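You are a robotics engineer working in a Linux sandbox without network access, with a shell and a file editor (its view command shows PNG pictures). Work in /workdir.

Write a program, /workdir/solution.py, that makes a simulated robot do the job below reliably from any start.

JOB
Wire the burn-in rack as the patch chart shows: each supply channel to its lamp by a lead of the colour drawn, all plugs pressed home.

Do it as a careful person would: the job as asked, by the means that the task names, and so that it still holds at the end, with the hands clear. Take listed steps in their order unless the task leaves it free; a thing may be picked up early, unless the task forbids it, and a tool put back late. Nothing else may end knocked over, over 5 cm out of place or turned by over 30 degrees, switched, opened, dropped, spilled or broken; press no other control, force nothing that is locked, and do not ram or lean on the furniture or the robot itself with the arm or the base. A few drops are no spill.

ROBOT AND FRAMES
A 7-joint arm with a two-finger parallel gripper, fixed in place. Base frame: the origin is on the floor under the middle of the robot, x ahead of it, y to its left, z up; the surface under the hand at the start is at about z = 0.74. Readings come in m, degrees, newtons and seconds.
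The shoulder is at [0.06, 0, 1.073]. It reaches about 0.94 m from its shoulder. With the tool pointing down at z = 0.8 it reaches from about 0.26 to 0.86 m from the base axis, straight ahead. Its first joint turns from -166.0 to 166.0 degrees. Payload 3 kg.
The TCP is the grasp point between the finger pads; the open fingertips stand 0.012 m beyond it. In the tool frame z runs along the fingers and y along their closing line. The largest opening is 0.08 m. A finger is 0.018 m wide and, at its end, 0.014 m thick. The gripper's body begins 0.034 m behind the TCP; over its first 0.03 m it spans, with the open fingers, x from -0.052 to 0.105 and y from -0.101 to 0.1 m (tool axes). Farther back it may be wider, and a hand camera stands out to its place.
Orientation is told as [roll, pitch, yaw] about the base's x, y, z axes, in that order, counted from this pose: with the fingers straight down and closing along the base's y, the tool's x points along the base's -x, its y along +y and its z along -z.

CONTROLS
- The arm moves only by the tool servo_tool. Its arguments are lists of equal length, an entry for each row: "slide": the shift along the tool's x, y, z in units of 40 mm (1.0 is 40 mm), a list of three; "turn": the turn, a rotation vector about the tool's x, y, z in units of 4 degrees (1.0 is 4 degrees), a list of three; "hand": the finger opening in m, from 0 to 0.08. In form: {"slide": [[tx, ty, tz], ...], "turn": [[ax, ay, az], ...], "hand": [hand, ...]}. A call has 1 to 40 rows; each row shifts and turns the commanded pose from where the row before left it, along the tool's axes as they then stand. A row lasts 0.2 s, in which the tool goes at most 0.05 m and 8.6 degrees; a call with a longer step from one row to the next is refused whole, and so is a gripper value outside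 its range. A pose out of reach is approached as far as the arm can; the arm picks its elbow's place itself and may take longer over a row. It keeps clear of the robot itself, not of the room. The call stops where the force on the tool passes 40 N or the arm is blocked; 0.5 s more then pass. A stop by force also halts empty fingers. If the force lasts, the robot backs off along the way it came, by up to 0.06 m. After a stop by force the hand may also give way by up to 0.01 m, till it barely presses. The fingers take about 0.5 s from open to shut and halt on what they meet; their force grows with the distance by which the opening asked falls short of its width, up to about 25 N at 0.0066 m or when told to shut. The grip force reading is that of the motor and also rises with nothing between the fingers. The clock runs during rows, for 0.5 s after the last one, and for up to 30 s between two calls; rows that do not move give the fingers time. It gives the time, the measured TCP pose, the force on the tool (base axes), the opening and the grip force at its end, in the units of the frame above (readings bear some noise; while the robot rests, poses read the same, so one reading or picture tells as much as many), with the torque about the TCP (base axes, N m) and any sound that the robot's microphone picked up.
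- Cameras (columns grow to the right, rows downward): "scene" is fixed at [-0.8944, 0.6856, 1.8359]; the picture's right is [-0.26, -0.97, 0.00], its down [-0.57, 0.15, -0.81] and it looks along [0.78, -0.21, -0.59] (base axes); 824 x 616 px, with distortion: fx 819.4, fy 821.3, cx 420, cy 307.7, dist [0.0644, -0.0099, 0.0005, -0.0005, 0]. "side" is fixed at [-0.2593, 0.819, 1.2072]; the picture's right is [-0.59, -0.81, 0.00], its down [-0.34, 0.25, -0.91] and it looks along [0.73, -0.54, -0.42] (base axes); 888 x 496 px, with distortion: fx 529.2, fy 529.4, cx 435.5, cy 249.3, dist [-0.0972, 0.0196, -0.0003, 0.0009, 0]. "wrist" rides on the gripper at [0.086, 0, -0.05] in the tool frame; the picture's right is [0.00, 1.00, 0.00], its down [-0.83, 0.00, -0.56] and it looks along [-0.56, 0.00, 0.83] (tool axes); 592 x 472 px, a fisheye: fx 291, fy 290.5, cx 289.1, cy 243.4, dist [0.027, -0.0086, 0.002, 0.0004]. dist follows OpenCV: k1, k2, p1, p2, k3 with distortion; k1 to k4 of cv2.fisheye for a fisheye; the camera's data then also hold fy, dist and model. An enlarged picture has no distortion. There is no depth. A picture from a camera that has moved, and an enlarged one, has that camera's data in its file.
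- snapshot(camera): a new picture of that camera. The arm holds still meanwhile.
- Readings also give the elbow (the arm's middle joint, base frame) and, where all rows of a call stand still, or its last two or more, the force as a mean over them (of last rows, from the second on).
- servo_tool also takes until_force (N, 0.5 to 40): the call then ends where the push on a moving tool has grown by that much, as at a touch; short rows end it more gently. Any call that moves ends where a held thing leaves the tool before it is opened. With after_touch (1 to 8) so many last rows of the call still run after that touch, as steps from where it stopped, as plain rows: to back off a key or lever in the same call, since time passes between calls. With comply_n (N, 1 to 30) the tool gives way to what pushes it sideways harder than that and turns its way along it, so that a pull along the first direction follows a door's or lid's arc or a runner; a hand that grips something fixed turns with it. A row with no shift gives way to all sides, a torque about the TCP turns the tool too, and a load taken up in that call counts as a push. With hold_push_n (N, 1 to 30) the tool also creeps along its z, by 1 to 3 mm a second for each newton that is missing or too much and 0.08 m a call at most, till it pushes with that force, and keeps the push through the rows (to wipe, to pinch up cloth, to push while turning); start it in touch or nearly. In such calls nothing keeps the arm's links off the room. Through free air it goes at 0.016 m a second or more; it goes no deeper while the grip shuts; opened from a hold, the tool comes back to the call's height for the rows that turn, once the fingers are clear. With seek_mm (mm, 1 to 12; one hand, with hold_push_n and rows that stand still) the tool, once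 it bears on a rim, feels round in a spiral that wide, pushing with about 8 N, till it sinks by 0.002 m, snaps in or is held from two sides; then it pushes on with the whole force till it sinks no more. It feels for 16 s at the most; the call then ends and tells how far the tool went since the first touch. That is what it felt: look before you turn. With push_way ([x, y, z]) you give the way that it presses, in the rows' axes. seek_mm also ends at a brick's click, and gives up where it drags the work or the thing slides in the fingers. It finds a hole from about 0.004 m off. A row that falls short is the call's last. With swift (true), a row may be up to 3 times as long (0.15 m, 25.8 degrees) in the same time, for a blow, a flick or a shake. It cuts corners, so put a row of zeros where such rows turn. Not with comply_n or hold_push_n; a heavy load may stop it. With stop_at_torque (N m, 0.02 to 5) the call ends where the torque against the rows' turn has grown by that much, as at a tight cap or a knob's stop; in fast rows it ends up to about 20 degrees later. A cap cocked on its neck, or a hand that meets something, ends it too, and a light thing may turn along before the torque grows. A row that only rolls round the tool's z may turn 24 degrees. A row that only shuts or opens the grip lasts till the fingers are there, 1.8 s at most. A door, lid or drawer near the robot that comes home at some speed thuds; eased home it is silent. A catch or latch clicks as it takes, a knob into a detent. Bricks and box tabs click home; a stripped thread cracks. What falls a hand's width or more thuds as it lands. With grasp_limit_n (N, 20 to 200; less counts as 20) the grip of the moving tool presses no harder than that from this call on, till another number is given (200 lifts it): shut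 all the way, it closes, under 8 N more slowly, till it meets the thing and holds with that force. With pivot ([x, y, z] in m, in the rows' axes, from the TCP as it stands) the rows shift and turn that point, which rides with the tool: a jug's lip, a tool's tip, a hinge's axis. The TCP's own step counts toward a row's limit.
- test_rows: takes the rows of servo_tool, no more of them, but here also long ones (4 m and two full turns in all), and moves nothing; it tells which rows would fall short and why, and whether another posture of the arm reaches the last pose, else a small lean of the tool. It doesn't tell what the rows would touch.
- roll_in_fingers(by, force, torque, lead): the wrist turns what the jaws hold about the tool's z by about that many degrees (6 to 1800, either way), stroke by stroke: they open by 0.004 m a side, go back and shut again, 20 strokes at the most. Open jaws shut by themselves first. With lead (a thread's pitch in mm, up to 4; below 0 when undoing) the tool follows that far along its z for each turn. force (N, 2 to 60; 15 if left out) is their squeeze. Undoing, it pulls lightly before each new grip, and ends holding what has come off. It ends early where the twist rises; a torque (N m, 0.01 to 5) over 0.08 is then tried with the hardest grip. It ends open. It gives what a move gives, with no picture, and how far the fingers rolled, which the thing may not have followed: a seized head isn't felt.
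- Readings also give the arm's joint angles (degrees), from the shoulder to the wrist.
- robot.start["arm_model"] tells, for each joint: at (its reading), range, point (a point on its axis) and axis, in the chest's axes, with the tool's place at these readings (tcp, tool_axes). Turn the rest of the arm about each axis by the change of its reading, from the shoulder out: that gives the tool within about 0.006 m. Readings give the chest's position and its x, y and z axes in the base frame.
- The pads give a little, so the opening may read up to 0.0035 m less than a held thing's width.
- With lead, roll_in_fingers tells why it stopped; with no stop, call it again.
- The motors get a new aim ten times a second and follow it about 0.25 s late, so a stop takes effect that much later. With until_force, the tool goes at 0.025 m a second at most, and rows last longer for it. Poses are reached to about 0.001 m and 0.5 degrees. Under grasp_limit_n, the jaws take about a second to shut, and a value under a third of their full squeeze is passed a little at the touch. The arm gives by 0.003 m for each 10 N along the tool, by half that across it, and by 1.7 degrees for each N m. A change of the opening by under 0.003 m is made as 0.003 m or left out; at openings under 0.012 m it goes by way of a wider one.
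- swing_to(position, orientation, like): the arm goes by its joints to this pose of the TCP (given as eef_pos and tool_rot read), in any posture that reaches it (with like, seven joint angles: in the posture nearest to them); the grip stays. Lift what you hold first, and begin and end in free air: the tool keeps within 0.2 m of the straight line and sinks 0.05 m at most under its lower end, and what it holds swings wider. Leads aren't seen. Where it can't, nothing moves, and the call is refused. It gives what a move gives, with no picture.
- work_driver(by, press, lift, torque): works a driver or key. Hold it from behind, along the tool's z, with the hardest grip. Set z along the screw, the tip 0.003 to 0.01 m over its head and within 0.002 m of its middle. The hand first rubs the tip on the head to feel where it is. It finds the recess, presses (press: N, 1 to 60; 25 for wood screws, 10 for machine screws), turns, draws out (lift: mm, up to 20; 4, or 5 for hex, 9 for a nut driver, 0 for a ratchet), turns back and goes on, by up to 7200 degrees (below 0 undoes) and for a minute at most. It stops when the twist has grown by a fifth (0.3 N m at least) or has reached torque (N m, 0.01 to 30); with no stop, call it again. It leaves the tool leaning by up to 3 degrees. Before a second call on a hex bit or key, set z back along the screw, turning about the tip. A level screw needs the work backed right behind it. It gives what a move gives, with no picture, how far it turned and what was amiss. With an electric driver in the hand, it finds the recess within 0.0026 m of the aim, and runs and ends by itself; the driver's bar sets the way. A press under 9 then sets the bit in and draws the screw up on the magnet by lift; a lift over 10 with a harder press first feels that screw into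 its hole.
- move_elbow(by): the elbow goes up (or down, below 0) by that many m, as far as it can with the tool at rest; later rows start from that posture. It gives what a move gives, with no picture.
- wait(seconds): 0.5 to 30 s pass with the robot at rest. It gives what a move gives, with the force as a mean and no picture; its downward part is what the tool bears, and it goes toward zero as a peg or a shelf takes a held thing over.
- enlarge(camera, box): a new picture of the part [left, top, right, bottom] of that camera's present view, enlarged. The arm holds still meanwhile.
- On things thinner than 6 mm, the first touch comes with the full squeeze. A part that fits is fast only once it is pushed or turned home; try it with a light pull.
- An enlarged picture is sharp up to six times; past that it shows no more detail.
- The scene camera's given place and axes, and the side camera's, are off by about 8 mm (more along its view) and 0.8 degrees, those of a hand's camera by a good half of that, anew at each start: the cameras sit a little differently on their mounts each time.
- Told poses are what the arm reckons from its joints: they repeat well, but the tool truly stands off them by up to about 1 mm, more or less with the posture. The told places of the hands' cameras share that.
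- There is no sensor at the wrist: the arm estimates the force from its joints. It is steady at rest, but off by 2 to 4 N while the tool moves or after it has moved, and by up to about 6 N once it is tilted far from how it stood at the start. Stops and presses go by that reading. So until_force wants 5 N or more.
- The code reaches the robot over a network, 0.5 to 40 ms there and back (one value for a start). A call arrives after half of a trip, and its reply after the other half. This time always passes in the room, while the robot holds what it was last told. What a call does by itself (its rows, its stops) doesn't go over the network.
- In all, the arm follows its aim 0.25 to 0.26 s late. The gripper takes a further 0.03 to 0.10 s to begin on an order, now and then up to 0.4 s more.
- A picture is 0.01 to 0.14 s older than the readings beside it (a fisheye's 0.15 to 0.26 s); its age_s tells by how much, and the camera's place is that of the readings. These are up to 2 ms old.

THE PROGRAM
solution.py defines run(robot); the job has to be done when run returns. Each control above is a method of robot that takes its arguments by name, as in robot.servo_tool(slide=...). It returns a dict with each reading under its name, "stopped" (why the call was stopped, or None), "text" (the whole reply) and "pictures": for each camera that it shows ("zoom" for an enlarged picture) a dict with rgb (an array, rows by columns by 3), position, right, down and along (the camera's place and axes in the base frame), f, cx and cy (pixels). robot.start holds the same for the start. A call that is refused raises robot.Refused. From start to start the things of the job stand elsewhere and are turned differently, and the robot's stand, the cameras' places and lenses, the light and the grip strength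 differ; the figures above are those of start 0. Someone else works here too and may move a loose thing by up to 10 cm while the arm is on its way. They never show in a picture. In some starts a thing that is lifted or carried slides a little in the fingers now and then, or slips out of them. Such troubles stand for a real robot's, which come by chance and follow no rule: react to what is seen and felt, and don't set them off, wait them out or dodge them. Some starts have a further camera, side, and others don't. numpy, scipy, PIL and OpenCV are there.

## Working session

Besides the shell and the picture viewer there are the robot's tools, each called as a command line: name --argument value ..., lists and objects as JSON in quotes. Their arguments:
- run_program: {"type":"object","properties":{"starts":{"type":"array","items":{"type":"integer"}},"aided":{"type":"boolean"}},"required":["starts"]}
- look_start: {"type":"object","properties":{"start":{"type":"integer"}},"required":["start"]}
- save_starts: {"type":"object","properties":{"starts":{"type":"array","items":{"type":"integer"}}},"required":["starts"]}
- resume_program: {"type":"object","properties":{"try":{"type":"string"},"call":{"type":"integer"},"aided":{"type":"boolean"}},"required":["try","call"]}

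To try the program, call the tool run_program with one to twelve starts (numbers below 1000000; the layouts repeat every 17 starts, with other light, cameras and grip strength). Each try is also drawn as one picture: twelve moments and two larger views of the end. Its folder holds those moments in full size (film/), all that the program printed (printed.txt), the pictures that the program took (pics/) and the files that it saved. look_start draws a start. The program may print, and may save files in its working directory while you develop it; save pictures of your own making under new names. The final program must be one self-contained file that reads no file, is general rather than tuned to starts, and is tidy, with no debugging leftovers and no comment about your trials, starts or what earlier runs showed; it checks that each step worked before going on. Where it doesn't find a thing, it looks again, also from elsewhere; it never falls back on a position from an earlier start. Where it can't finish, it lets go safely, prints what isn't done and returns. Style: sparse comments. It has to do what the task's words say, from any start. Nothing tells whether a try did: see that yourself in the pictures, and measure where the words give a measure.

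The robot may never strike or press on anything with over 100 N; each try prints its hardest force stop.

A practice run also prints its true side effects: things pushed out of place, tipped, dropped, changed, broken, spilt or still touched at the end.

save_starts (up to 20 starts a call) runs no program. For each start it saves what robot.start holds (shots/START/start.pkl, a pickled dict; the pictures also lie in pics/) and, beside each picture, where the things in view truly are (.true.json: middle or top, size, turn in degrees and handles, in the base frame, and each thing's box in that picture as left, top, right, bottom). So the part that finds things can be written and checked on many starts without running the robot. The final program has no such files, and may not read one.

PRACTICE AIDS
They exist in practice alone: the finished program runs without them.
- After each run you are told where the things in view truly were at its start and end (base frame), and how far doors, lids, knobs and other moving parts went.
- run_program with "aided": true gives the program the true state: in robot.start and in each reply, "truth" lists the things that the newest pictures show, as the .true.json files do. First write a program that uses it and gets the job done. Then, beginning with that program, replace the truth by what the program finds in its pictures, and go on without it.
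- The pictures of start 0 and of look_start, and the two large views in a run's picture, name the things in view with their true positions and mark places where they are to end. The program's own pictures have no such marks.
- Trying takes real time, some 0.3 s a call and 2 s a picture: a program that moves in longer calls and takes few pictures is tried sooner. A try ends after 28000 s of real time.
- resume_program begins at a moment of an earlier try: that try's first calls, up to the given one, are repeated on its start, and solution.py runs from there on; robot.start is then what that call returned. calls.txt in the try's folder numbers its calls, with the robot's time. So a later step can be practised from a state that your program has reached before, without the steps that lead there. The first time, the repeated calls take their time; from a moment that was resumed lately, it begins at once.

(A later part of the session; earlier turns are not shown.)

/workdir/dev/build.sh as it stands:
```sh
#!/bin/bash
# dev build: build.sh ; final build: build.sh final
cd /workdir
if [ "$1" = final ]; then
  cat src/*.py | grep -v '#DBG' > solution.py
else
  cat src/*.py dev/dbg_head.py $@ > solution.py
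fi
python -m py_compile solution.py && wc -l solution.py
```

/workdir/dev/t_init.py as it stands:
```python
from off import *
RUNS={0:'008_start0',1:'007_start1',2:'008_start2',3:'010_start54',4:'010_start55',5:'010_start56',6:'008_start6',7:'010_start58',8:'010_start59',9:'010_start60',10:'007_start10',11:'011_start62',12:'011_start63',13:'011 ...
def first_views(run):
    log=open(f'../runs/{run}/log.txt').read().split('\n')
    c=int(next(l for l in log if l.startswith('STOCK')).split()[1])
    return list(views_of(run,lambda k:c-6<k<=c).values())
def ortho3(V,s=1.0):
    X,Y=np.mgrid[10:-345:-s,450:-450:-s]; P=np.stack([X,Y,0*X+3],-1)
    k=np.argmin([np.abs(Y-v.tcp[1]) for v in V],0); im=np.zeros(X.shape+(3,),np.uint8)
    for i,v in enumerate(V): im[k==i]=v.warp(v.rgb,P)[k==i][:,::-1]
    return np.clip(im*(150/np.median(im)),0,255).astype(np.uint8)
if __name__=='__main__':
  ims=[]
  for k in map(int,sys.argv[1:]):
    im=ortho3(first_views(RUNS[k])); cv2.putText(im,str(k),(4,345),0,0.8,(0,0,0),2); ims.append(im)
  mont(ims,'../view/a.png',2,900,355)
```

```bash
cd /workdir && cat src/c_leads.py src/d_hand.py
```

```text
# Plugs and cables

def ring(along, half, corner):
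    angles = np.radians([90 * side + a for side in range(4) for a in (0, 30, 60, 90)])
    sides = np.repeat([[1, 1], [-1, 1], [-1, -1], [1, -1]], 4, axis=0) * (half - corner)
    return np.column_stack([np.full(16, along), sides + corner * np.column_stack([np.cos(angles), np.sin(angles)])])


BODY = np.vstack([ring(s * x, half, corner) for s in (1, -1) for x, half, corner in ((13, 5.8, 2.0), (11.8, 7, 3.0))])
RELIEF = np.vstack([ring(-NOSE, 4.5, 4.5), ring(TAIL, 3.0, 3.0)])
CABLE_ROOT = np.vstack([ring(TAIL, 3.2, 3.2), ring(TAIL - 15, 5.0, 5.0)])
CORE = np.array(list(itertools.product(np.linspace(-10, 10, 7), (-4, -2, 0, 2, 4), (0,))), float)
NECK = np.array([[x, 0, 0] for x in range(-16, -30, -2)], float)


@dataclass(eq=False)
class Plug:
    colour: str
    centre: np.ndarray
    axes: np.ndarray  # x points along the pin
    score: float = 0.0
    socket: int = None

    @property
    def yaw(self):
        return bearing(self.axes[:, 0])

    @property
    def pitch(self):
        return float(np.degrees(np.arcsin(self.axes[2, 0])))

    def at(self, along):
        return self.centre + along * self.axes[:, 0]

    def place(self, points):
        return self.centre + points @ self.axes.T

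    def moved(self, change):
        """Shifted and turned (rotation vector) in its own axes."""
        return replace(self, centre=self.place(change[:3]), axes=self.axes @ turned(np.radians(change[3:])))


def seated(colour, socket):
    return Plug(colour, SOCKETS[socket] - [NOSE, 0, 0], np.eye(3), socket=socket)


def outline(plug, view):
    """The points of a plug, in its own axes, that make its outline in a view."""
    parts = (BODY, RELIEF, CABLE_ROOT)
    images = [view.project(plug.place(part)).astype(np.float32) for part in parts]
    loops = [cv2.convexHull(uv, returnPoints=False).ravel() for uv in images]
    found = []
    for i, count in ((0, 48), (1, 20)):
        loop = np.append(loops[i], loops[i][0])
        arc = np.append(0, np.cumsum(np.linalg.norm(np.diff(images[i][loop], axis=0), axis=1)))
        both = np.column_stack([np.interp(np.arange(count) * arc[-1] / count, arc, column)
                                for column in np.hstack([parts[i], images[i]])[loop].T])
        others = [images[k][loops[k]] for k in range(3) if k != i]
        found += [row[:3] for row in both if all(cv2.pointPolygonTest(o, tuple(row[3:]), False) < 0 for o in others)]
    return np.array(found).reshape(-1, 3)


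def open_outline(plug, view):
    """The part of the outline that nothing of another colour, nor a finger, lies against."""
    points = outline(plug, view)
    places = plug.place(points)
    free = view.shows(places) & (sample(view.edges(plug.colour)[1], view.project(places)) > 1.5)
    return points[free]


def outline_miss(plug, view, points):
    return sample(view.edges(plug.colour)[0], view.project(points)) * view.pixel_size(points)


def likeness(plug, view):
    """From 0 to 1, how well a view bears the plug out."""
    points = plug.place(open_outline(plug, view))
    if len(points) < 12:
        return 0.0
    inside = view.project(plug.place(np.vstack([CORE, NECK])))
    own = sample(view.tint[plug.colour], inside)
    filled = np.minimum(own + sample(view.other_tints[plug.colour], inside), 1)
    tolerance = 0.5 + 0.5 * view.pixel_size(plug.centre)
    miss = outline_miss(plug, view, points)
    on_edge = np.maximum(np.exp(-(miss / tolerance) ** 2), 0.25 * (miss < 0)).mean()
    return float(on_edge * filled[:len(CORE)].mean() ** 2 * filled[len(CORE):].mean() * min(1.0, 2 * own.mean()))


def fit_plug(guess, views, spread):
    """Move the plug, by about spread (mm and degrees, its own axes), till its outline fits the views."""
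    views = [view for view in views if view.shows(guess.at(-NOSE)) and view.shows(guess.at(NOSE))]
    if not views:
        return replace(guess, score=0.0)
    change, nudges = np.zeros(6), np.vstack([np.zeros(6), np.diag([0.3] * 3 + [1.5] * 3)])
    for scale in (3.0, 2.0, 1.4, 1.0, 0.7, 0.5, 0.5):
        trials = [guess.moved(change + nudge) for nudge in nudges]
        normal = np.diag(1 / np.square(spread))
        pull = -normal @ change
        for view in views:
            points = open_outline(trials[0], view)
            miss = outline_miss(guess, view, np.array([trial.place(points) for trial in trials]))
            slope = (miss[1:] - miss[0]) / nudges.sum(axis=0)[:, None]
            weight = (1 + (miss[0] / scale) ** 2) ** -2 / (0.5 + view.pixel_size(guess.centre)) ** 2
            normal += (slope * weight) @ slope.T
            pull -= (slope * weight) @ miss[0]
        change += np.linalg.solve(normal, pull)
    plug = guess.moved(change)
    scores = [likeness(plug, view) for view in views]
    return replace(plug, score=float(np.average(scores, weights=[v.pixel_size(plug.centre) ** -2 for v in views])))


def fit_loose(guess, views):
    """Fit a plug that most likely lies flat, but may be propped up or hang."""
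    plug = fit_plug(guess, views, (8.0, 8.0, 3.0, 10.0, 6.0, 30.0))
    if 0.1 < plug.score < 0.7:
        askew = fit_plug(plug, views, (8.0, 8.0, 8.0, 25.0, 25.0, 30.0))
        if askew.score > plug.score + 0.05:
            return askew
    return plug


def fit_seated(colour, socket, views):
    """The plug of that colour in a socket, home or half out; None if there is none."""
    home = seated(colour, socket)
    fits = [fit_plug(home, views, (4.0, 0.7, 0.7, 10.0, 3.0, 3.0))]
    if fits[0].score < 0.7:
        half_out = fit_plug(replace(home, centre=home.at(-6)), views, (3.0, 2.5, 2.5, 10.0, 10.0, 10.0))
        fits.append(replace(half_out, score=half_out.score - 0.1))
    dbg2('   seat', colour, SOCKET_NAMES[socket], [(p.centre - home.centre, round(p.score, 2)) for p in fits])  #DBG
    fits = [plug for plug in fits if plug.score > 0.3 and np.linalg.norm((plug.at(TIP) - SOCKETS[socket])[1:]) < 4]
    return max(fits, key=lambda plug: plug.score, default=None)


INSIDE = np.vstack([CORE * 1.2, NECK])
AROUND = np.array([[x, s * 10.5, 0] for x in range(-12, 13, 4) for s in (1, -1)]
                  + [[x, s * 7.5, 0] for x in range(-18, -28, -3) for s in (1, -1)]
                  + [[x, y, 0] for x in (17, 19) for y in (-6, -3, 0, 3, 6)], float)


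def plug_guesses(view, colour):
    """Rough poses of whatever is thick enough to be a plug lying on the bench."""
    x, y = np.mgrid[-400:-10:1.5, -540:540:1.5]
    level = np.stack([x, y, np.full_like(x, HALF_WIDTH)], axis=-1)
    usable = view.shows(level) & (view.pixel_size(level) < 1.7)
    own, other = (view.warp(tint[colour], level) * usable for tint in (view.tint, view.other_tints))
    disc = cv2.getStructuringElement(cv2.MORPH_ELLIPSE, (9, 9)).astype(np.float32)
    own_share, other_share = (cv2.filter2D(image, -1, disc / disc.sum()) for image in (own, other))
    rows, columns = 2 * np.array(np.nonzero(((own_share > 0.35) & (own_share + other_share > 0.7))[::2, ::2]))
    turns = np.array([attitude(yaw) for yaw in range(0, 360, 10)])
    pattern = (np.vstack([INSIDE, AROUND]) @ turns.transpose(0, 2, 1))[..., 1::-1] / 1.5
    uv = np.column_stack([columns, rows])[:, None, None] + pattern
    inside = sample(np.minimum(own + 0.6 * other, 1), uv[..., :len(INSIDE), :]).mean(axis=-1)
    match = inside - 0.5 * sample(own, uv[..., len(INSIDE):, :]).mean(axis=-1)
    return [Plug(colour, level[rows[i], columns[i]], turns[k], score=match[i, k] + 0.1 / view.pixel_size(level[rows[i], columns[i]]))
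            for i, k in zip(*np.nonzero(match > 0.6))]


def loose_plugs(views, colour, plugged):
    """The plugs of a colour that lie on the bench, the clearest first."""
    guesses, found = sorted((g for view in views for g in plug_guesses(view, colour)), key=lambda g: -g.score), []
    for _ in range(16):
        if guesses:
            found.append(fit_loose(guesses[0], views))
            dbg2('   cand', colour, guesses[0].centre, round(guesses[0].yaw), round(guesses[0].score, 2), found[-1].centre, round(found[-1].yaw), round(found[-1].pitch), round(found[-1].score, 2))  #DBG
            tip, good = guesses[0].at(TIP), found[-1].score > 0.7
            guesses = [g for g in guesses if np.linalg.norm(g.at(TIP) - tip) > 9
                       and not (good and np.linalg.norm(g.centre - found[-1].centre) < 11)]
    return distinct(found, plugged, 0.4)


def distinct(found, known, least):
    """The good fits, best first, but none twice and none that is in fact in a socket."""
    kept = []
    for plug in sorted(found, key=lambda p: -p.score):
        if (plug.score > least and (plug.at(TIP)[0] < 0 or plug.centre[2] < 25)
                and all(np.linalg.norm(plug.centre - other.centre) > 11 for other in kept + known)):
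            kept.append(plug)
    return kept


STRIDE = CABLE_LENGTH / 60
BENDS = np.array([b for b in itertools.product((-0.4, -0.24, -0.1, 0, 0.1, 0.24, 0.4), repeat=2) if np.hypot(*b) < 0.45])


def off_cable(points, views, colour):
    """How badly the views deny that a cable of that colour runs through the points."""
    total, weights = np.zeros(len(points)), np.full(len(points), 0.01)
    for view in views:
        uv, size = view.project(points), view.pixel_size(points)
        own, other = (sample(distance, uv) * size for distance in view.edges(colour))
        faint, hidden = 5 - 9 * sample(view.tint[colour], uv), 1.3 + other + 0.1 * np.abs(own)
        miss = np.minimum(np.clip(own + 1.6, 0, np.maximum(faint, 1.6)), hidden)
        weight = view.shows(points) / np.maximum(size, 1.0) ** 4
        total, weights = total + weight * miss**2, weights + weight
    return (total + 0.03) / weights


def trace(plug, views, length, width=250):
    """The likeliest courses of a plug's cable over that length: their points and costs, best first."""
    paths, ways, costs = plug.at(TAIL)[None, None], -plug.axes[None, :, 0], np.zeros(1)
    for _ in range(round(length / STRIDE)):
        side = np.cross(UP, ways) + 1e-6
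        side /= np.linalg.norm(side, axis=1, keepdims=True)
        ways = (ways[:, None] + BENDS @ np.stack([side, np.cross(ways, side)], axis=1)).reshape(-1, 3)
        ways /= np.linalg.norm(ways, axis=1, keepdims=True)
        parents = np.repeat(np.arange(len(paths)), len(BENDS))
        points = paths[parents, -1] + STRIDE * ways
        costs = ((costs[:, None] + 8 * (BENDS**2).sum(axis=1)).ravel() + off_cable(points, views, plug.colour)
                 + np.clip(1.0 - points[:, 2], 0, 2))
        order = np.argsort(costs)[:12 * width]
        cells = np.round(np.hstack([points[order] / (2.5, 2.5, 4), ways[order] * 4])).astype(int)
        keep = order[np.sort(np.unique(cells, axis=0, return_index=True)[1])[:width]]
        paths, ways, costs = np.hstack([paths[parents[keep]], points[keep, None]]), ways[keep], costs[keep]
    return paths, costs


def join(first, second):
    """The cost and course of the best cable made of two traced halves."""
    (a, cost_a), (b, cost_b) = first, second
    way_a, way_b = (a[:, -1] - a[:, -2])[:, None] / STRIDE, (b[:, -2] - b[:, -1]) / STRIDE
    way, gap = (way_a + way_b) / 2, b[:, -1] - a[:, None, -1]
    along = (gap * way).sum(axis=2)
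    across = np.linalg.norm(gap - along[..., None] * way, axis=2)
    total = cost_a[:, None] + cost_b + (along / 6) ** 2 + (across / 3) ** 2 + 6 * ((way_a - way_b) ** 2).sum(axis=2)
    i, j = np.unravel_index(total.argmin(), total.shape)
    return min(total[i, j], 300.0), np.vstack([a[i], b[j, ::-1]])


def pairings(items):
    """All ways to group the items in twos; of an odd number, one stays single."""
    if len(items) < 2:
        yield []
    elif len(items) % 2:
        for single in items:
            yield from pairings([item for item in items if item is not single])
    else:
        for partner in items[1:]:
            for rest in pairings([item for item in items[1:] if item is not partner]):
                yield [(items[0], partner)] + rest


def plugged_in(views, colour):
    def tinted(socket):
        core = seated(colour, socket).place(CORE - [3, 0, 0])
        return max(sample(view.tint[colour], view.project(core)).mean() for view in views) > 0.4

    found = [fit_seated(colour, socket, views) for socket in range(len(SOCKETS)) if tinted(socket)]
    return [plug for plug in found if plug]


def far_end(plug, views):
    """Follow a plug's cable to the plug at its other end, lying or in the air."""
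    path = trace(plug, views, CABLE_LENGTH)[0][0]
    end, way = path[-1], path[-2] - path[-5]
    poses = [(np.append(end[:2], HALF_WIDTH), attitude(bearing(way))),
             (end, attitude(bearing(way), np.degrees(np.arctan2(way[2], np.hypot(*way[:2])))))]
    fits = [fit_loose(Plug(plug.colour, place + ahead * axes[:, 0], axes), views)
            for place, axes in poses for ahead in range(5, 45, 7)]
    dbg2('   far end', end, [(p.centre.round(), round(p.yaw), round(p.pitch), round(p.score, 2)) for p in fits if p.score > 0.2])  #DBG
    return max(fits, key=lambda fit: fit.score)


@dataclass(eq=False)
class Lead:
    ends: list  # its two plugs, the one for the left socket first
    sockets: list  # where they belong
    path: np.ndarray

    @property
    def colour(self):
        return self.ends[0].colour

    @cached_property
    def line(self):
        """Its middle line, from nose to nose."""
        first, last = ([plug.at(along) for along in np.linspace(NOSE, TAIL, 6)[:-1]] for plug in self.ends)
        return np.vstack([first, self.path, last[::-1]])

    @property
    def loose(self):
        return [plug for plug in self.ends if plug.socket is None]

    @property
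    def seen_wired(self):
        return all(plug.socket == socket and plug.score > 0 for plug, socket in zip(self.ends, self.sockets))

    def lay_at(self, *plugs):
        return all(plug.colour == end.colour and np.linalg.norm(plug.centre - end.centre) < 25
                   for plug, end in zip(plugs, self.ends))


def misplacement(plug, socket):
    if plug.socket is None:
        return np.linalg.norm(plug.centre - SOCKETS[socket]) ** 2 / 100
    return 0.0 if plug.socket == socket else 1e5


def find_leads(views, colour, chart, last_seen):
    """The leads of a colour, each given to a row of the chart, and whether all of that is beyond doubt."""
    rows = [sorted(row[:2]) for row in chart if row[2] == colour]
    plugged = plugged_in(views, colour)
    plugs = plugged + loose_plugs(views, colour, plugged)
    if len(plugs) < 2 * len(rows):
        plugs += distinct([far_end(plug, views) for plug in plugs], plugs, 0.25)
    plugs = plugs[:max(2 * len(rows), len(plugged))]
    halves = {plug: trace(plug, views, CABLE_LENGTH / 2) for plug in plugs}
    cables = {pair: join(halves[pair[0]], halves[pair[1]]) for pair in itertools.combinations(plugs, 2)}

    def cost(pairing):
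        return sum(cables[a, b][0] + 0.02 * np.linalg.norm(a.centre - b.centre)
                   - 30 * any({a.socket, b.socket} == set(row) for row in rows)
< truncated 72 characters >_seen if lead.lay_at(a, b) or lead.lay_at(b, a))
                   for a, b in pairing)

    best, *others = sorted(pairings(plugs), key=cost)
    dbg('  ', colour, [(SOCKET_NAMES[p.socket] + '%+.1f' % (p.centre[0] + NOSE) if p.socket is not None else '%d,%d,%d/%d' % (*p.centre, p.yaw)) + ' %.2f' % p.score for p in plugs], [round(cost(p)) for p in [best] + others])  #DBG
    clear = len(plugs) == 2 * len(rows) and all(cost(other) > cost(best) + 15 for other in others)
    if not best:
        return [], clear
    costs = np.array([[[sum(map(misplacement, ends, row)) for ends in (pair, pair[::-1])] for row in rows]
                      for pair in best])
    ways = 1 - 2 * costs.argmin(axis=2)
    return [Lead(list(best[i][::ways[i, j]]), rows[j], cables[best[i]][1][::ways[i, j]])
            for i, j in zip(*linear_sum_assignment(costs.min(axis=2)))], clear
# Taking hold of a lead

FINGER_HALF, FINGER_THICK, FINGER_TIP = 9.0, 14.0, 12.0
OPENING = 26.0
GRIP_AT, LOW_GRIP, HIGH_GRIP = -3.0, 9.0, 12.3  # the TCP along a plug and over its axis
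STAND_OFF = 14.0  # from the pin to the panel while the plug is lined up
TRAVEL_Z = 72.0  # the fingertips clear the cables that are plugged in
OVER_PIN = np.array([[NOSE + x, y, HALF_WIDTH] for x in range(1, 10) for y in range(-4, 5)], float)
HAND = np.array([[x, side * y, z] for side in (1, -1) for x, y, z in (
    (-9, 28, 12), (9, 28, 12), (-20, 101, -34), (20, 101, -34), (-33, 101, -55), (33, 101, -55),
    (-52, 25, -58), (105, 25, -40))], float)


@dataclass
class Grasp:
    place: np.ndarray
    axes: np.ndarray
    landing: np.ndarray  # where the fingers come down, to slide from there
    cost: float
    opening: float = OPENING


def clutter_round(plug, cable, views):
    """Points inside whatever else lies about a plug, and for each whether it is the plug's own cable."""
    grid = np.mgrid[-95:96:2.0, -95:96:2.0, CABLE_RADIUS:62:2.2].reshape(3, -1).T + plug.centre * [1, 1, 0]
    grid = grid[(grid[:, 0] < -2) & (np.abs((grid - plug.centre) @ plug.axes) > (NOSE, HALF_WIDTH, HALF_WIDTH)).any(axis=1)]
    for view in views:
        coloured = np.maximum(view.tint["red"], view.other_tints["red"])
        grid = grid[~view.shows(grid) | (sample(coloured, view.project(grid)) > 0.5)]
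    shown = np.array([view.shows(grid) for view in views])
    images = [view.project(grid) for view in views]
    found, own = [], []
    for colour in COLOURS:
        inside = np.array([sample(v.edges(colour)[0], uv) * v.pixel_size(grid) < -0.6 for v, uv in zip(views, images)])
        covered = np.array([sample(v.edges(colour)[1], uv) < 1 for v, uv in zip(views, images)])
        there = (inside | covered | ~shown).all(axis=0) & ((inside & shown).sum(axis=0) >= 2)
        there &= (shown & ~inside).sum(axis=0) <= 1
        if colour == plug.colour:
            there &= ~np.all([on_plug(plug, v, uv) | ~s for v, uv, s in zip(views, images, shown)], axis=0)
        near = np.linalg.norm((grid[there, None] - cable) / (6.5, 6.5, 8), axis=2).min(axis=1) < 1
        found.append(grid[there])
        own.append(near & (colour == plug.colour))
    return np.vstack(found), np.concatenate(own)


def on_plug(plug, view, uv):
    mask = np.zeros(view.rgb.shape[:2], np.uint8)
    hull = cv2.convexHull(view.project(plug.place(np.vstack([BODY * 1.1, RELIEF]))).round().astype(np.int32))
    return sample(cv2.fillConvexPoly(mask, hull, 1).astype(np.float32), uv) > 0.2


def can_stand(arm, place, axes):
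    """Whether the hand keeps off the rack there, and the wrist within its turn."""
    x, _, z = (place + HAND @ axes.T).T
    touches = ((x > -5) & (z < RACK_TOP + 5)) | ((x > LAMP_FRONT - 5) & (z < LAMP_TOP + 5))
    yaw = wrap(bearing(axes[:, 1]) - 90.0)
    wrist = bearing(arm.origin + arm.turn @ place) - bearing(arm.turn[:, 0]) - yaw
    return not touches.any() and abs(yaw) < 115 and -190 < wrist < 108


def best_approach(arm, place, yaw, tilt, top, clutter, opening=OPENING):
    """The way to bring the open fingers to a place that catches the least of other cables between them.

    The fingers come down where the bench is free and slide in, which pushes a cable that is in the way aside.
    """
    axes, level = hand_axes(yaw, tilt), attitude(yaw)
    if not can_stand(arm, place, axes):
        return Grasp(place, axes, place, np.inf)
    points, own = clutter
    ahead, left, rise = ((points - place) @ level).T
    ahead = ahead + rise * np.tan(np.radians(tilt))
    tips = place[2] - FINGER_TIP * np.cos(np.radians(tilt)) - FINGER_HALF * np.sin(np.radians(tilt))
    stiff = (points[:, 0] > -62) & (points[:, 2] > 28)  # plugs in their sockets, and the cable just behind them
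    resists = np.clip(stiff * (opening / 2 + FINGER_THICK - 5 - np.abs(left)) / 12, 0.06, 1)

    def caught(shift, lift=0.0):
        aside = np.abs(left - shift[1]) - opening / 2
        weight = np.where(own, 0.3 * (aside > -3), np.where((aside < FINGER_THICK / 2) | stiff, 1.0, 0.3))
        inside = np.clip((FINGER_HALF + 5 - np.abs(ahead - shift[0])) / 3, 0, 1) * (aside < FINGER_THICK + 3)
        return weight * inside * (points[:, 2] + 0.5 > tips + lift)

    there = caught((0, 0))
    best = Grasp(place, axes, place, there.sum())
    for shift in map(np.array, itertools.product(range(-70, 71, 7), range(-48, 49, 8))):
        lift = max(top + 1.5 - tips, 0.0) if shift[1] else 0.0
        cost = 3 + 0.08 * np.linalg.norm(shift) + 2 * bool(shift[1])
        if cost < best.cost:
            margin = 0.0 if shift[0] > 0 and not shift[1] else 6.0  # but for its heel, a fingertip rides over cables
            stays = np.where(points[:, 2] + 0.5 < tips + lift + margin, 1.0, resists)
            cost += caught(shift, lift).sum() + (caught(shift / 2, lift) + there) @ stays
            landing = place + level @ [*shift, 0] + lift * UP
            if cost < best.cost and can_stand(arm, landing, axes):
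                best = Grasp(place, axes, landing, cost)
    return replace(best, opening=opening)


def plug_grasps(arm, plug, clutter, turn=0.0):
    """Ways to take a plug; one that is taken askew turns straight as the fingers close."""
    skews = ((0, OPENING, 0), (13, OPENING, 6), (-13, OPENING, 6), (28, 35.0, 12), (-28, 35.0, 12))
    for (skew, opening, toll), (rise, weak) in itertools.product(skews, ((LOW_GRIP, 0), (HIGH_GRIP, 3))):
        place = plug.at(GRIP_AT)
        place[2] = max(place[2], HALF_WIDTH) + rise
        tilt = np.clip(TILT + plug.pitch, 2, 20) if not turn else 5.0
        top = plug.centre[2] + HALF_WIDTH
        grasp = best_approach(arm, place, plug.yaw + turn + skew, tilt, top, clutter, opening)
        yield replace(grasp, cost=grasp.cost + toll + weak)


def cable_grasps(arm, cable, clutter):
    for i, skew in itertools.product(range(2, len(cable) - 1, 2), (0, 30, -30, 180, 150, -150)):
        place = cable[i].copy()
        place[2] = max(place[2] + 6, FINGER_TIP + 1.7)
        grasp = best_approach(arm, place, bearing(cable[i - 1] - cable[i + 1]) + skew, 0.0, cable[i, 2] + 4, clutter)
        yield replace(grasp, cost=grasp.cost + 4 + i + 3 * (skew % 180 != 0))


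def drag_grasp(arm, plug, cable, clutter):
    """The best hold on a lead for dragging its plug: by the plug, the wrong way round, or by the cable."""
    return min([*plug_grasps(arm, plug, clutter, 180.0), *cable_grasps(arm, cable, clutter)], key=lambda g: g.cost)


def overhead(place, axes):
    """The point at travelling height from which the fingers go straight along themselves to a place."""
    return place + axes[:, 2] * max(TRAVEL_Z - place[2], 0) / axes[2, 2]


def turn_to(arm, place, axes, **options):
    """Go there without turning the wrist the wrong way round."""
    yaw = wrap(bearing(axes[:, 1]) - 90.0)
    halfway = [((arm.aim + place) / 2, hand_axes((wrap(arm.yaw) + yaw) / 2))] if abs(yaw - wrap(arm.yaw)) > 150 else []
    return arm.follow(halfway + [(place, axes)], **options)


def withdraw(arm):
    """Open a little and rise clear."""
    arm.grip(max(arm.gap + 4, OPENING))
    arm.go(overhead(arm.position, arm.axes) + 10 * UP, step=25)


def feel_to(arm, place, axes):
    """Go there gently; False if something is met well short of it."""
    if not arm.go(place, axes, step=5, until_force=8):
        arm.go(arm.position + 0.7 * UP, axes, rest=0)
    return np.linalg.norm(arm.position - place) < 5


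def take_hold(arm, grasp, least, most):
    """Close on the lead; False, with the hand clear again, if the fingers don't hold what was meant."""
    if grasp.cost == np.inf:
        return False
    if turn_to(arm, overhead(grasp.landing, grasp.axes), grasp.axes, opening=grasp.opening):
        stops = map(tuple, (grasp.landing, np.append(grasp.place[:2], grasp.landing[2]), grasp.place))
        if all(feel_to(arm, place, grasp.axes) for place in dict.fromkeys(stops)):
            arm.grip(0)
            if least < arm.gap < most:
                return True
    withdraw(arm)
    return False


def lift_out(arm, grasp, plug, clutter):
    """Go back the way the fingers slid in, draw the pin from under any cable, and rise."""
    along, left, up = ((clutter[0] - plug.centre) @ plug.axes).T
    over_pin = np.any((along > 6) & (along < TIP + 4) & (np.abs(left) < 9) & (up > 0))
    ahead = heading(bearing(grasp.axes[:, 1]) - 90.0)
    slid = (grasp.landing - grasp.place) @ ahead
    clear = grasp.landing - ahead * (28 + slid if over_pin and -28 < slid < 1 else 0)
    dbg('  over pin', over_pin, clear - grasp.landing)  #DBG
    stops = (grasp.place + 3 * UP, grasp.landing + 3 * UP, clear + 3 * UP, np.append(clear[:2], TRAVEL_Z))
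    return arm.follow([(stop, grasp.axes) for stop in stops], step=15, rest=0)


def in_hand(arm, plug):
    """The plug in the tool's frame, squared up between the pads."""
    centre, (x, _, z) = (plug.centre - arm.position) @ arm.axes, plug.axes[:, 0] @ arm.axes
    along = np.array([x, 0, z]) / np.hypot(x, z)
    return replace(plug, centre=centre * [1, 0, 1], axes=np.column_stack([along, [0, 1, 0], np.cross(along, [0, 1, 0])]))


def in_room(arm, held):
    return replace(held, centre=arm.position + arm.axes @ held.centre, axes=arm.axes @ held.axes)


def is_hooked(plug, view):
    beyond, lit = view.project(plug.place(OVER_PIN)), np.median(sample(view.grey, view.project(plug.place(CORE))))
    own = (sample(view.tint[plug.colour], beyond) > 0.7) & (sample(view.grey, beyond) > 0.6 * lit)
    return own.mean() > 0.35 or (sample(view.other_tints[plug.colour], beyond) > 0.5).mean() > 0.12


def measure_held(arm, held):
    """See where the plug now sits between the pads (None if it isn't there), and whether a cable hangs on its pin."""
    expected, place, axes = in_room(arm, held), arm.position, arm.axes
    view = arm.look_closely(expected.place(np.vstack([BODY, RELIEF])), 40)

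    def behind_pads(points):
        x, y, _ = np.moveaxis((points - place) @ axes, -1, 0)
        return (np.abs(y) > 5.3) & (x < FINGER_HALF - 2)

    view.hidden = behind_pads
    fits = []
    for ahead, (up, dip) in itertools.product((0, 5, -5, 10), ((0, 0), (-3, 0), (3, 0), (0, 15), (0, -15))):
        guess = expected.moved(np.array([ahead, 0, up, 0, dip, 0], float))
        fits.append(fit_plug(guess, [view], (2.0, 0.5, 3.0, 1.5, 6.0, 1.5)))
        if fits[-1].score > 0.76:
            break
    plug = max(fits, key=lambda p: p.score)
    hooked = is_hooked(plug, view)
    dbg('   held', held.centre, '->', (plug.centre - place) @ axes, 'pitch %.1f -> %.1f' % (expected.pitch, plug.pitch), [round(f.score, 2) for f in fits], 'HOOKED' * int(hooked), truth_near(arm, plug))  #DBG
    return in_hand(arm, plug) if plug.score > 0.4 and arm.gap > 11 else None, hooked


# Plugging in

def facing(held, socket, depth):
    """The tool's pose that has the held plug's tip that deep in a socket."""
    lean = np.degrees(np.arcsin(held.axes[2, 0]))
    axes = hand_axes(0, np.clip(lean, TILT - 3, TILT + 14))
    return SOCKETS[socket] + [depth, 0, 0] - axes @ held.at(TIP), axes


def sits_well(held):
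    """Whether a plug so held can go home, straight and with the fingers off the panel."""
    lean = np.degrees(np.arcsin(held.axes[2, 0]))
    corner = ([-FINGER_HALF, 0, FINGER_TIP] - held.centre) @ held.axes
    return TILT - 10 < lean < TILT + 20 and 0 < corner[0] < NOSE - 0.5 and corner[2] < 5


def press_home(arm, held, socket):
    """Push the plug, its pin in the socket, till it snaps in; whether it was heard to."""
    snapped = False
    for past in (5.5, 8.0):
        arm.go(*facing(held, socket, TIP - NOSE + past), step=1.5, rest=3)
        snapped = "snap" in arm.heard
        if snapped or arm.force[0] < -28:
            break
    arm.go(arm.aim + [0.25 * min(arm.force[0] + 3, 0), 0, 0])
    return snapped


def carry(arm, held, socket):
    place, axes = facing(held, socket, -STAND_OFF)
    x, y, _ = arm.aim
    stops = [(min(x, -70), y, TRAVEL_Z), (-70, place[1], TRAVEL_Z), (place[0], place[1], TRAVEL_Z)]
    return arm.follow([(stop, axes) for stop in stops], step=25, swing=6)


def unhook(arm):
    """Back away from the rack, pin down, so that any cable slides off it."""
    y, axes = arm.aim[1], hand_axes(0, -12)
    arm.follow([((x, y, TRAVEL_Z - 8), axes) for x in (-75, -200)], step=5, swing=3, until_force=9)


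def plug_in(arm, held, socket):
    """Put the held plug into a socket; False if it is still outside."""
    for attempt, miss in enumerate(((0, 0), (0, 0), (0, 0), (0, 1.5), (0, -1.5), (1.5, 0), (-1.5, 0))):
        arm.go(*facing(held, socket, -STAND_OFF), step=15, rest=3)
        held, hooked = measure_held(arm, held)
        if held is None or not sits_well(held):
            return False
        if hooked and attempt == 0:
            unhook(arm)
            carry(arm, held, socket)
            continue
        offset = np.array([0, *miss])
        place, axes = facing(held, socket, -3)
        arm.go(place + offset, axes, step=5)
        if np.linalg.norm(arm.position - place - offset) > 0.8:
            arm.go(place + offset, axes)
        arm.go(facing(held, socket, 6)[0] + offset, axes, step=2, until_force=22)
        depth = in_room(arm, held).at(TIP)[0]
        dbg('   depth %.1f' % depth, 'F', arm.force)  #DBG
        if "snap" in arm.heard:
            return True
        if depth > 2.5 or (depth > 1 and arm.force[0] > -13):
            if press_home(arm, held, socket) or in_room(arm, held).at(TIP)[0] > 6:
                return True
    arm.go(*facing(held, socket, -STAND_OFF), step=15)
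    return False


def grip_seated(arm, plug):
    """Take hold of a plug that is in a socket; the plug in the tool's frame, or None."""
    axes = hand_axes(0, TILT)
    place = np.array([plug.at(GRIP_AT - 2)[0], SOCKET_Y[plug.socket], SOCKET_Z + LOW_GRIP])
    arm.go(place + [-40, 0, 60], axes, opening=OPENING)
    if take_hold(arm, Grasp(place, axes, place, 0.0), 12, 15.5):
        return in_hand(arm, replace(plug, centre=np.append(plug.centre[0], SOCKETS[plug.socket, 1:]), axes=np.eye(3)))
    return None
```

```bash
cd /workdir && cat src/b_rack.py; cat dev/sum.sh; cat dev/ed.py; ls dev; nproc
```

```text
# The rack and its chart

def socket_spots(view):
    """Pixel centres of small dark round spots that could be sockets."""
    light = cv2.morphologyEx(view.grey, cv2.MORPH_CLOSE, np.ones((21, 21), np.uint8))
    dark = 1 - view.grey / np.maximum(light, 1)
    _, _, stats, centres = cv2.connectedComponentsWithStats(((dark > 0.33) & (light > 35)).astype(np.uint8))
    widths = SOCKET_WIDTH / view.pixel_size(view.on_level(centres, SOCKET_Z))
    spots = []
    for (x, y, w, h, area), width in zip(stats[1:], widths[1:]):
        inside = min(x, y) >= 2 and x + w + 2 <= dark.shape[1] and y + h + 2 <= dark.shape[0]
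        if inside and area >= 3 and area > 0.5 * w * h and 0.5 * width < max(w, h) < 1.5 * width + 1:
            weight = np.clip(dark[y - 2:y + h + 2, x - 2:x + w + 2] - 0.15, 0, None)
            rows, columns = np.mgrid[y - 2:y + h + 2, x - 2:x + w + 2]
            spots.append([np.average(columns, weights=weight), np.average(rows, weights=weight)])
    return np.array(spots).reshape(-1, 2)


def socket_row(view):
    """The middle and yaw of the row of sockets in a view, or None."""
    spots = socket_spots(view)
    if len(spots) < 8:
        return None
    places = view.on_level(spots, SOCKET_Z)[:, :2]
    best, found = 7.0, None
    for (a, b), (i, j) in itertools.product(itertools.permutations(places, 2), ((3, 8), (3, 7), (4, 8), (4, 7))):
        left = (a - b) / (SOCKET_Y[i] - SOCKET_Y[j])
        middle = a - SOCKET_Y[i] * left
        if abs(np.linalg.norm(left) - 1) < 0.1 and (middle - view.position[:2]) @ [left[1], -left[0]] > 0:
            miss = np.linalg.norm((middle + SOCKET_Y[:, None] * left)[:, None] - places, axis=2).min(axis=1)
            score = np.exp(-(miss / 7) ** 2).sum()
            if score > best:
                best, found = score, (np.array([*middle, 0.0]), bearing(left) - 90.0)
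    return found


def middle_of_leads(arm):
    places = []
    for name, picture in arm.robot.start["pictures"].items():
        view = arm.view_of(picture, on_hand=name == "wrist")
        rows, columns = np.nonzero(np.maximum(view.tint["red"], view.tint["yellow"]) > 0.8)
        if len(rows):
            found = view.on_level(np.column_stack([columns, rows]), CABLE_RADIUS)
            places.append(found[np.linalg.norm(found[:, :2], axis=1) < 900])
    cells = np.unique(np.round(np.vstack(places or [np.empty((0, 3))]) / 10), axis=0) * 10
    return np.median(cells, axis=0) * [1, 1, 0] if len(cells) > 30 else arm.position * [1, 1, 0]


SURVEY = [((-130, 0, 170), (0, 0, 0)), ((-120, 190, 130), (30, 15, 0)), ((-120, 220, 130), (-30, 15, 0)),
          ((-150, 0, 170), (0, 50, 0)), ((-120, -220, 130), (30, 15, 0)), ((-120, -190, 130), (-30, 15, 0)),
          ((-130, 0, 180), (0, 15, 25)), ((-130, 0, 180), (0, 15, -25)), ((-100, 0, 100), (0, 8, 0))]


def survey_rack(arm):
    """Fit the rack's place and the hand camera's mounting to the sockets seen from many sides."""
    views = [arm.look_from(place, hand_axes(*angles)) for place, angles in SURVEY]
    spots = [socket_spots(view) for view in views]

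    def sockets(guess):
        return SOCKETS @ attitude(guess[9]).T + guess[6:9]

    def residuals(guess, matches):
        errors = guess[10:].reshape(-1, 3)
        misses = [(remounted(view, guess[:6] + np.r_[error, 0, 0, 0]).project(sockets(guess)[which]) - uv) / 0.25
                  for view, error, (which, uv) in zip(views, errors, matches)]
        return np.concatenate([np.vstack(misses).ravel(), guess[:3] / 5, guess[3:6] / 0.5, guess[10:] / 0.25])

    guess = np.zeros(10 + 3 * len(views))
    for gate in (14.0, 5.0, 1.5):
        matches = []
        for view, uv in zip(views, spots):
            view, uv = remounted(view, guess[:6]), np.vstack([uv, [-1e3, -1e3]])
            miss = np.linalg.norm(view.project(sockets(guess))[:, None] - uv, axis=2)
            size = view.pixel_size(sockets(guess))
            which = np.flatnonzero((miss.min(axis=1) * size < gate) & (size < 1.4))
            matches.append((which, uv[miss.argmin(axis=1)[which]]))
        guess = least_squares(residuals, guess, loss="soft_l1", args=(matches,), max_nfev=40).x
    sightings = np.bincount(np.concatenate([which for which, _ in matches]), minlength=12)
    dbg("survey", np.round(guess[:10], 2), sightings, np.abs(guess[10:]).max())  #DBG
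    if sightings.sum() < 36 or sightings.min() < 1:
        return False
    arm.camera_error = arm.camera_error + guess[:6]
    arm.shift_frame(guess[6:9], guess[9])
    return True


def glyph(patch):
    """The printed sign in the middle of a patch, scaled to a unit vector; None if there is none."""
    dark = np.clip(1 - patch / max(np.percentile(patch, 80), 1), 0, 1)
    _, labels, stats, _ = cv2.connectedComponentsWithStats((dark > max(0.2, dark.max() / 2)).astype(np.uint8))
    rim = np.concatenate([labels[0], labels[-1], labels[:, 0], labels[:, -1]])
    areas = np.where(np.isin(np.arange(len(stats)), [0, *rim]), 0, stats[:, 4])
    if areas.max() < 0.01 * patch.size:
        return None
    x, y, w, h = stats[areas.argmax(), :4]
    shape = cv2.GaussianBlur(cv2.resize(dark[y:y + h, x:x + w], (20, 24), interpolation=cv2.INTER_AREA), (0, 0), 1.0)
    shape = shape.ravel() - shape.mean()
    return shape / np.linalg.norm(shape)


def socket_labels(arm):
    """The sign printed over each socket."""
    up, left = np.mgrid[36:10:-0.4, 14:-14:-0.4]
    grids, labels = SOCKETS[:, None, None] + np.stack([0 * up, left, up], axis=-1), []
    for panel in np.split(grids, [3, 9]):
        arm.stand_near((-110, 0.9 * panel[..., 1].mean(), 150), hand_axes(0, 25))
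        view = arm.look_closely(panel.reshape(-1, 3), 10)
        labels += [glyph(view.warp(view.grey, grid)) for grid in panel]
    return labels


def chart_bars(view):
    """The chart's rows from the top, as (colour, left end, right end) in pixels of the inverted view."""
    bars = []
    for colour in COLOURS:
        count, labels, stats, centres = cv2.connectedComponentsWithStats((view.tint[colour] > 0.7).astype(np.uint8))
        behind = view.on_level(centres, RACK_TOP)[:, 0] > 70
        for i in range(1, count):
            w, h, area = stats[i, 2:]
            if behind[i] and w > 0.04 * labels.shape[1] and w > 3 * h and area > 0.3 * w * h:
                rows, columns = np.nonzero(labels == i)
                line = np.polyfit(columns, rows, 1)
                bars.append((colour, *(np.array([u, np.polyval(line, u)]) for u in (columns.max(), columns.min()))))
    rows = []
    for (colour, a, b), (other, c, d) in itertools.permutations(bars, 2):
        off_line = max(abs(np.interp(p[0], [d[0], a[0]], [d[1], a[1]]) - p[1]) for p in (b, c))
        if colour == other and b[0] > c[0] and off_line < 0.008 * (a[0] - d[0]):
            rows.append((colour, a, d))
    return sorted(rows, key=lambda row: -row[1][1])


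def match_signs(signs, labels, sockets):
    """Which socket each sign names; None if that isn't clear. One may follow from the others."""
    alike = np.array([[0.0 if sign is None or labels[s] is None else sign @ labels[s] for s in sockets]
                      for sign in signs])
    rows, columns = linear_sum_assignment(-alike)
    dbg("signs", np.round(alike[rows, columns], 2), np.round(np.sort(alike, axis=1)[:, -2], 2))  #DBG
    sure = (alike[rows, columns] > 0.75) & (alike.argmax(axis=1) == columns)
    return [sockets[c] for c in columns] if sure.sum() >= len(sockets) - 1 else None


def chart_rows(view, labels):
    """The chart as (channel socket, lamp socket, colour) rows, or None."""
    bars = chart_bars(view)
    if len(bars) != len(CHANNELS):
        return None
    corners = np.float32([[side, row] for row in range(len(bars)) for side in (0, 1)])
    to_picture, _ = cv2.findHomography(corners, np.float32([end for _, *ends in bars for end in ends]))
    down, across = np.mgrid[-0.42:0.42:0.014, 0.025:0.2:0.003]
    named = []
    for sockets, columns in ((CHANNELS, -across[:, ::-1]), (LAMPS, 1 + across)):
        signs = []
        for row in range(len(bars)):
            uv = cv2.perspectiveTransform(np.stack([columns, down + row], axis=-1), to_picture)
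            signs.append(glyph(sample(view.grey, uv)))
        named.append(match_signs(signs, labels, sockets))
    return list(zip(*named, (colour for colour, _, _ in bars))) if all(named) else None


def read_chart(arm, labels):
    sheet = np.array([[x, y, z] for x, z in ((110, 40), (230, 260)) for y in (-235, 235)], float)
    for place, tilt in (((0, 0, 360), 24), ((-70, 0, 330), 35), ((-20, -90, 360), 28), ((-20, 90, 360), 28)):
        arm.stand_near(place, hand_axes(0, tilt))
        rows = chart_rows(arm.look_closely(sheet, 5), labels)
        if rows:
            return rows
    return None


def find_rack(arm):
    """Look about from over the leads till the rack is found; take up its frame and return its chart."""
    middle = middle_of_leads(arm)
    middle *= min(1.0, 560 / np.linalg.norm(middle))
    for turn, height in ((0, 220), (0, 170), (25, 220), (-25, 220), (50, 260), (-50, 260)):
        arm.use_base_frame()
        arm.go(attitude(turn / 2) @ middle + height * UP, hand_axes(bearing(middle) + turn, 15), opening=80, rest=3)
        row = socket_row(arm.look())
        if row:
            arm.shift_frame(*row)
            chart = survey_rack(arm) and read_chart(arm, socket_labels(arm))
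            if chart:
                return chart
    raise Stuck("the rack or its chart could not be made out, so nothing is wired")


#!/bin/bash
# sum.sh RUNPREFIX : a short account of the runs
for d in /workdir/runs/$1*; do echo "== $(basename $d) $(grep -c thorough $d/log.txt) thorough, $(grep -c UNTWIST $d/log.txt) untwist"
grep "^CONNECT\|ASIDE\|OUTCOME\|^PRESS\|^CLEAR\|^UNPLUG\|  grasp\|^SEATS\|HOOKED\|pop\|thud\|FAILED" $d/log.txt | python3 -c "
import sys,re
out=''
for l in sys.stdin:
    w=l.split(); n=[round(float(x)) for x in re.findall(r'-?\d+\.?\d*',l)]
    if w[0]=='CONNECT': out+=' | %s%s(%d,%d)'%(w[1][0],w[-3],n[0],n[1])
    elif w[0]=='grasp':
        c=re.search(r'cost (\S+)',l).group(1); out+='' if c=='0.0' else ' c'+c.split('.')[0]
    elif w[0]=='ASIDE': out+=' ASIDE'
    elif w[0]=='OUTCOME': out+=' ok' if w[1]=='home' else ' OUT'
    elif w[0] in('PRESS','UNPLUG','CLEAR'): out+=' | %s %s'%(w[0],w[1])
    elif w[0]=='SEATS': x=[float(v) for v in re.findall(r'\((-?\d+\.\d)\)',l)]; out+=' | SEATS%s n%d %.1f..%.1f'%(w[1],len(x),min(x+[9]),max(x+[-9]))
    else: out+=' ['+w[0]+(' pop' if 'pop' in l else '')+(' thud' if 'thud' in l else '')+(' short' if 'FAILED None' in l else ' '+re.sub(r'.*row \d+: ','',l)[:22].strip() if 'FAILED' in l else '')+']'
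print(out)"
done
def sub(f, a, b):
    s=open(f).read(); assert s.count(a)==1, (f,s.count(a),a); open(f,'w').write(s.replace(a,b))
def between(f, a, b, new):
    s=open(f).read(); i=s.index(a); j=s.index(b,i) if b else len(s); open(f,'w').write(s[:i]+new+s[j:])
A,B,C,D,P,E=['/workdir/src/'+n+'.py' for n in ('a_core','b_rack','c_leads','d_hand','e_plan','f_job')]
ba.py
base.py
build.sh
cam.py
col.py
data
dbg_head.py
drag.pkl
e1.py
e2.py
e3.py
e4.py
ed.py
first.pkl
m1.py
m2.py
mk_data.py
mk_first.py
mont.py
off.py
plan.pkl
sum.sh
t_cal.py
t_chart.py
t_col.py
t_drag.py
t_held.py
t_hook.py
t_hook2.py
t_init.py
t_insp.py
t_leads.py
t_mask.py
t_order.py
t_order2.py
t_over.py
t_pads.py
t_plan.py
t_plug.py
t_pred.py
t_pred2.py
t_pred3.py
t_pred4.py
t_pred5.py
t_pred6.py
t_seq.py
t_stock.py
t_trace.py
t_x.py
x1.py
2
```

```bash
cd /workdir && cat dev/t_order.py dev/dbg_head.py dev/off.py; dev/build.sh && time python dev/t_order.py
```

```text
from t_init import *
import time,off
F=pickle.load(open('first.pkl','rb'))
if os.environ.get('W'): off.WIDTH=int(os.environ['W'])
for k in map(int,sys.argv[1:] or F):
    L=[Lead([Plug(**e) for e in l['ends']],l['sockets'],l['path']) for l in F[k]]
    V=first_views(RUNS[k]); t0=time.process_time(); print(k,len(L),end=' '); wiring_order(L,V); print(' '*100,'%.1fs'%(time.process_time()-t0)) if k==0 else 0
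import pickle as _pk, time as _time
np.set_printoptions(precision=2, suppress=True, linewidth=220)
_LOG = open('log.txt', 'w'); _META = []; _T0 = _time.time()
def dbg(*a): print(*a, file=_LOG, flush=True)
class Spy:
    def __init__(s, robot): s._r = robot; s.n = 0; s.start = robot.start; s.Refused = robot.Refused; s.truth = None
    def __getattr__(s, name):
        f = getattr(s._r, name)
        def call(**kw):
            rep = f(**kw); s.n += 1
            if rep.get('truth'): s.truth = rep['truth']
            for p in rep.get('pictures', {}).values(): p['call'] = s.n; p['truth'] = rep.get('truth')
            return rep
        return call
_view_of, _follow = Arm.view_of, Arm.follow
def _v(self, picture, *a, **k):
    v = _view_of(self, picture, *a, **k)
    if 'call' in picture:
        _META.append(dict(pic={k: x for k, x in picture.items() if k != 'rgb'}, position=v.position, axes=v.axes, tool=(self.position, self.axes), frame=(self.origin, self.turn), err=self.camera_error, gap=self.gap))
        _pk.dump(_META, open('meta.pkl', 'wb'))
    return v
def _f(self, poses, *a, **k):
    ok = _follow(self, poses, *a, **k); r = self.reply
    dbg('  #%d t=%.0f/%.0f' % (self.robot.n, r['time_s'], _time.time() - _T0), 'to', np.round(poses[-1][0], 1), 'err', np.round(self.position - poses[-1][0], 1), 'yaw %.0f' % self.yaw, 'F', np.round(self.force, 0), 'gap %.1f' % self.gap, 'J', ' '.join('%d' % j for j in r['joint angles']), self.heard, '' if ok else 'FAILED %s' % r['stopped'])
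    return ok
Arm.view_of, Arm.follow = _v, _f
def dbg2(*a): pass
def truth_near(arm, plug):
    T = [((np.array(x['centre']) * 1000 - arm.origin) @ arm.turn, x) for x in arm.robot.truth or [] if 'plug' in x['name']]
    if not T: return ''
    c, x = min(T, key=lambda t: np.linalg.norm(t[0] - plug.centre))
    return 'TRUTH off %s yaw %.0f tilt %s' % (np.round(plug.centre - c, 1), wrap(plug.yaw - x['yaw'] - 90 + bearing(arm.turn[:, 0])), x['tilt']) if np.linalg.norm(c - plug.centre) < 15 else ''
import sys,glob,pickle,os
import numpy as np,cv2
sys.path.insert(0,'/workdir/dev')
from mont import mont
np.set_printoptions(precision=2,suppress=True,linewidth=220)
def dbg(*a): print(*a)
def dbg2(*a):
    if os.environ.get("V"): print(*a)
for f in sorted(glob.glob('/workdir/src/*.py')): exec(compile(open(f).read(),f,'exec'))
def views_of(run,only=None):
    out={}
    F=sorted([f for f in glob.glob(f"/workdir/runs/{run}/pics/*.png") if not os.path.basename(f).startswith('000_')],key=lambda f:int(os.path.basename(f).split('_')[0]))
    M=pickle.load(open(f'/workdir/runs/{run}/meta.pkl','rb'))
    if len(F)!=len(M): print('pictures',len(F),'meta',len(M))
    for m,f in zip(M,F):
        p=dict(m['pic'])
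        if only and not only(p['call']): continue
        p['rgb']=cv2.imread(f)[:,:,::-1].copy()
        v=View(p,m['position'],m['axes']); v.meta=m; v.tool_axes=m['tool'][1]; v.tcp=m['tool'][0]; out[p['call']]=v
    return out
def truth_of(v):
    o,T=v.meta['frame']
    return [(x['name'].split()[0],(np.array(x['centre'])*1000-o)@T,x['yaw']+90-bearing(T[:,0]),x['tilt']) for x in v.picture['truth'] or [] if 'plug' in x['name']]
1493 solution.pyTraceback (most recent call last):
  File "/workdir/dev/t_order.py", line 3, in <module>
    F=pickle.load(open('first.pkl','rb'))
                  ~~~~^^^^^^^^^^^^^^^^^^
FileNotFoundError: [Errno 2] No such file or directory: 'first.pkl'

real	0m1.222s
user	0m1.056s
sys	0m0.117s
```

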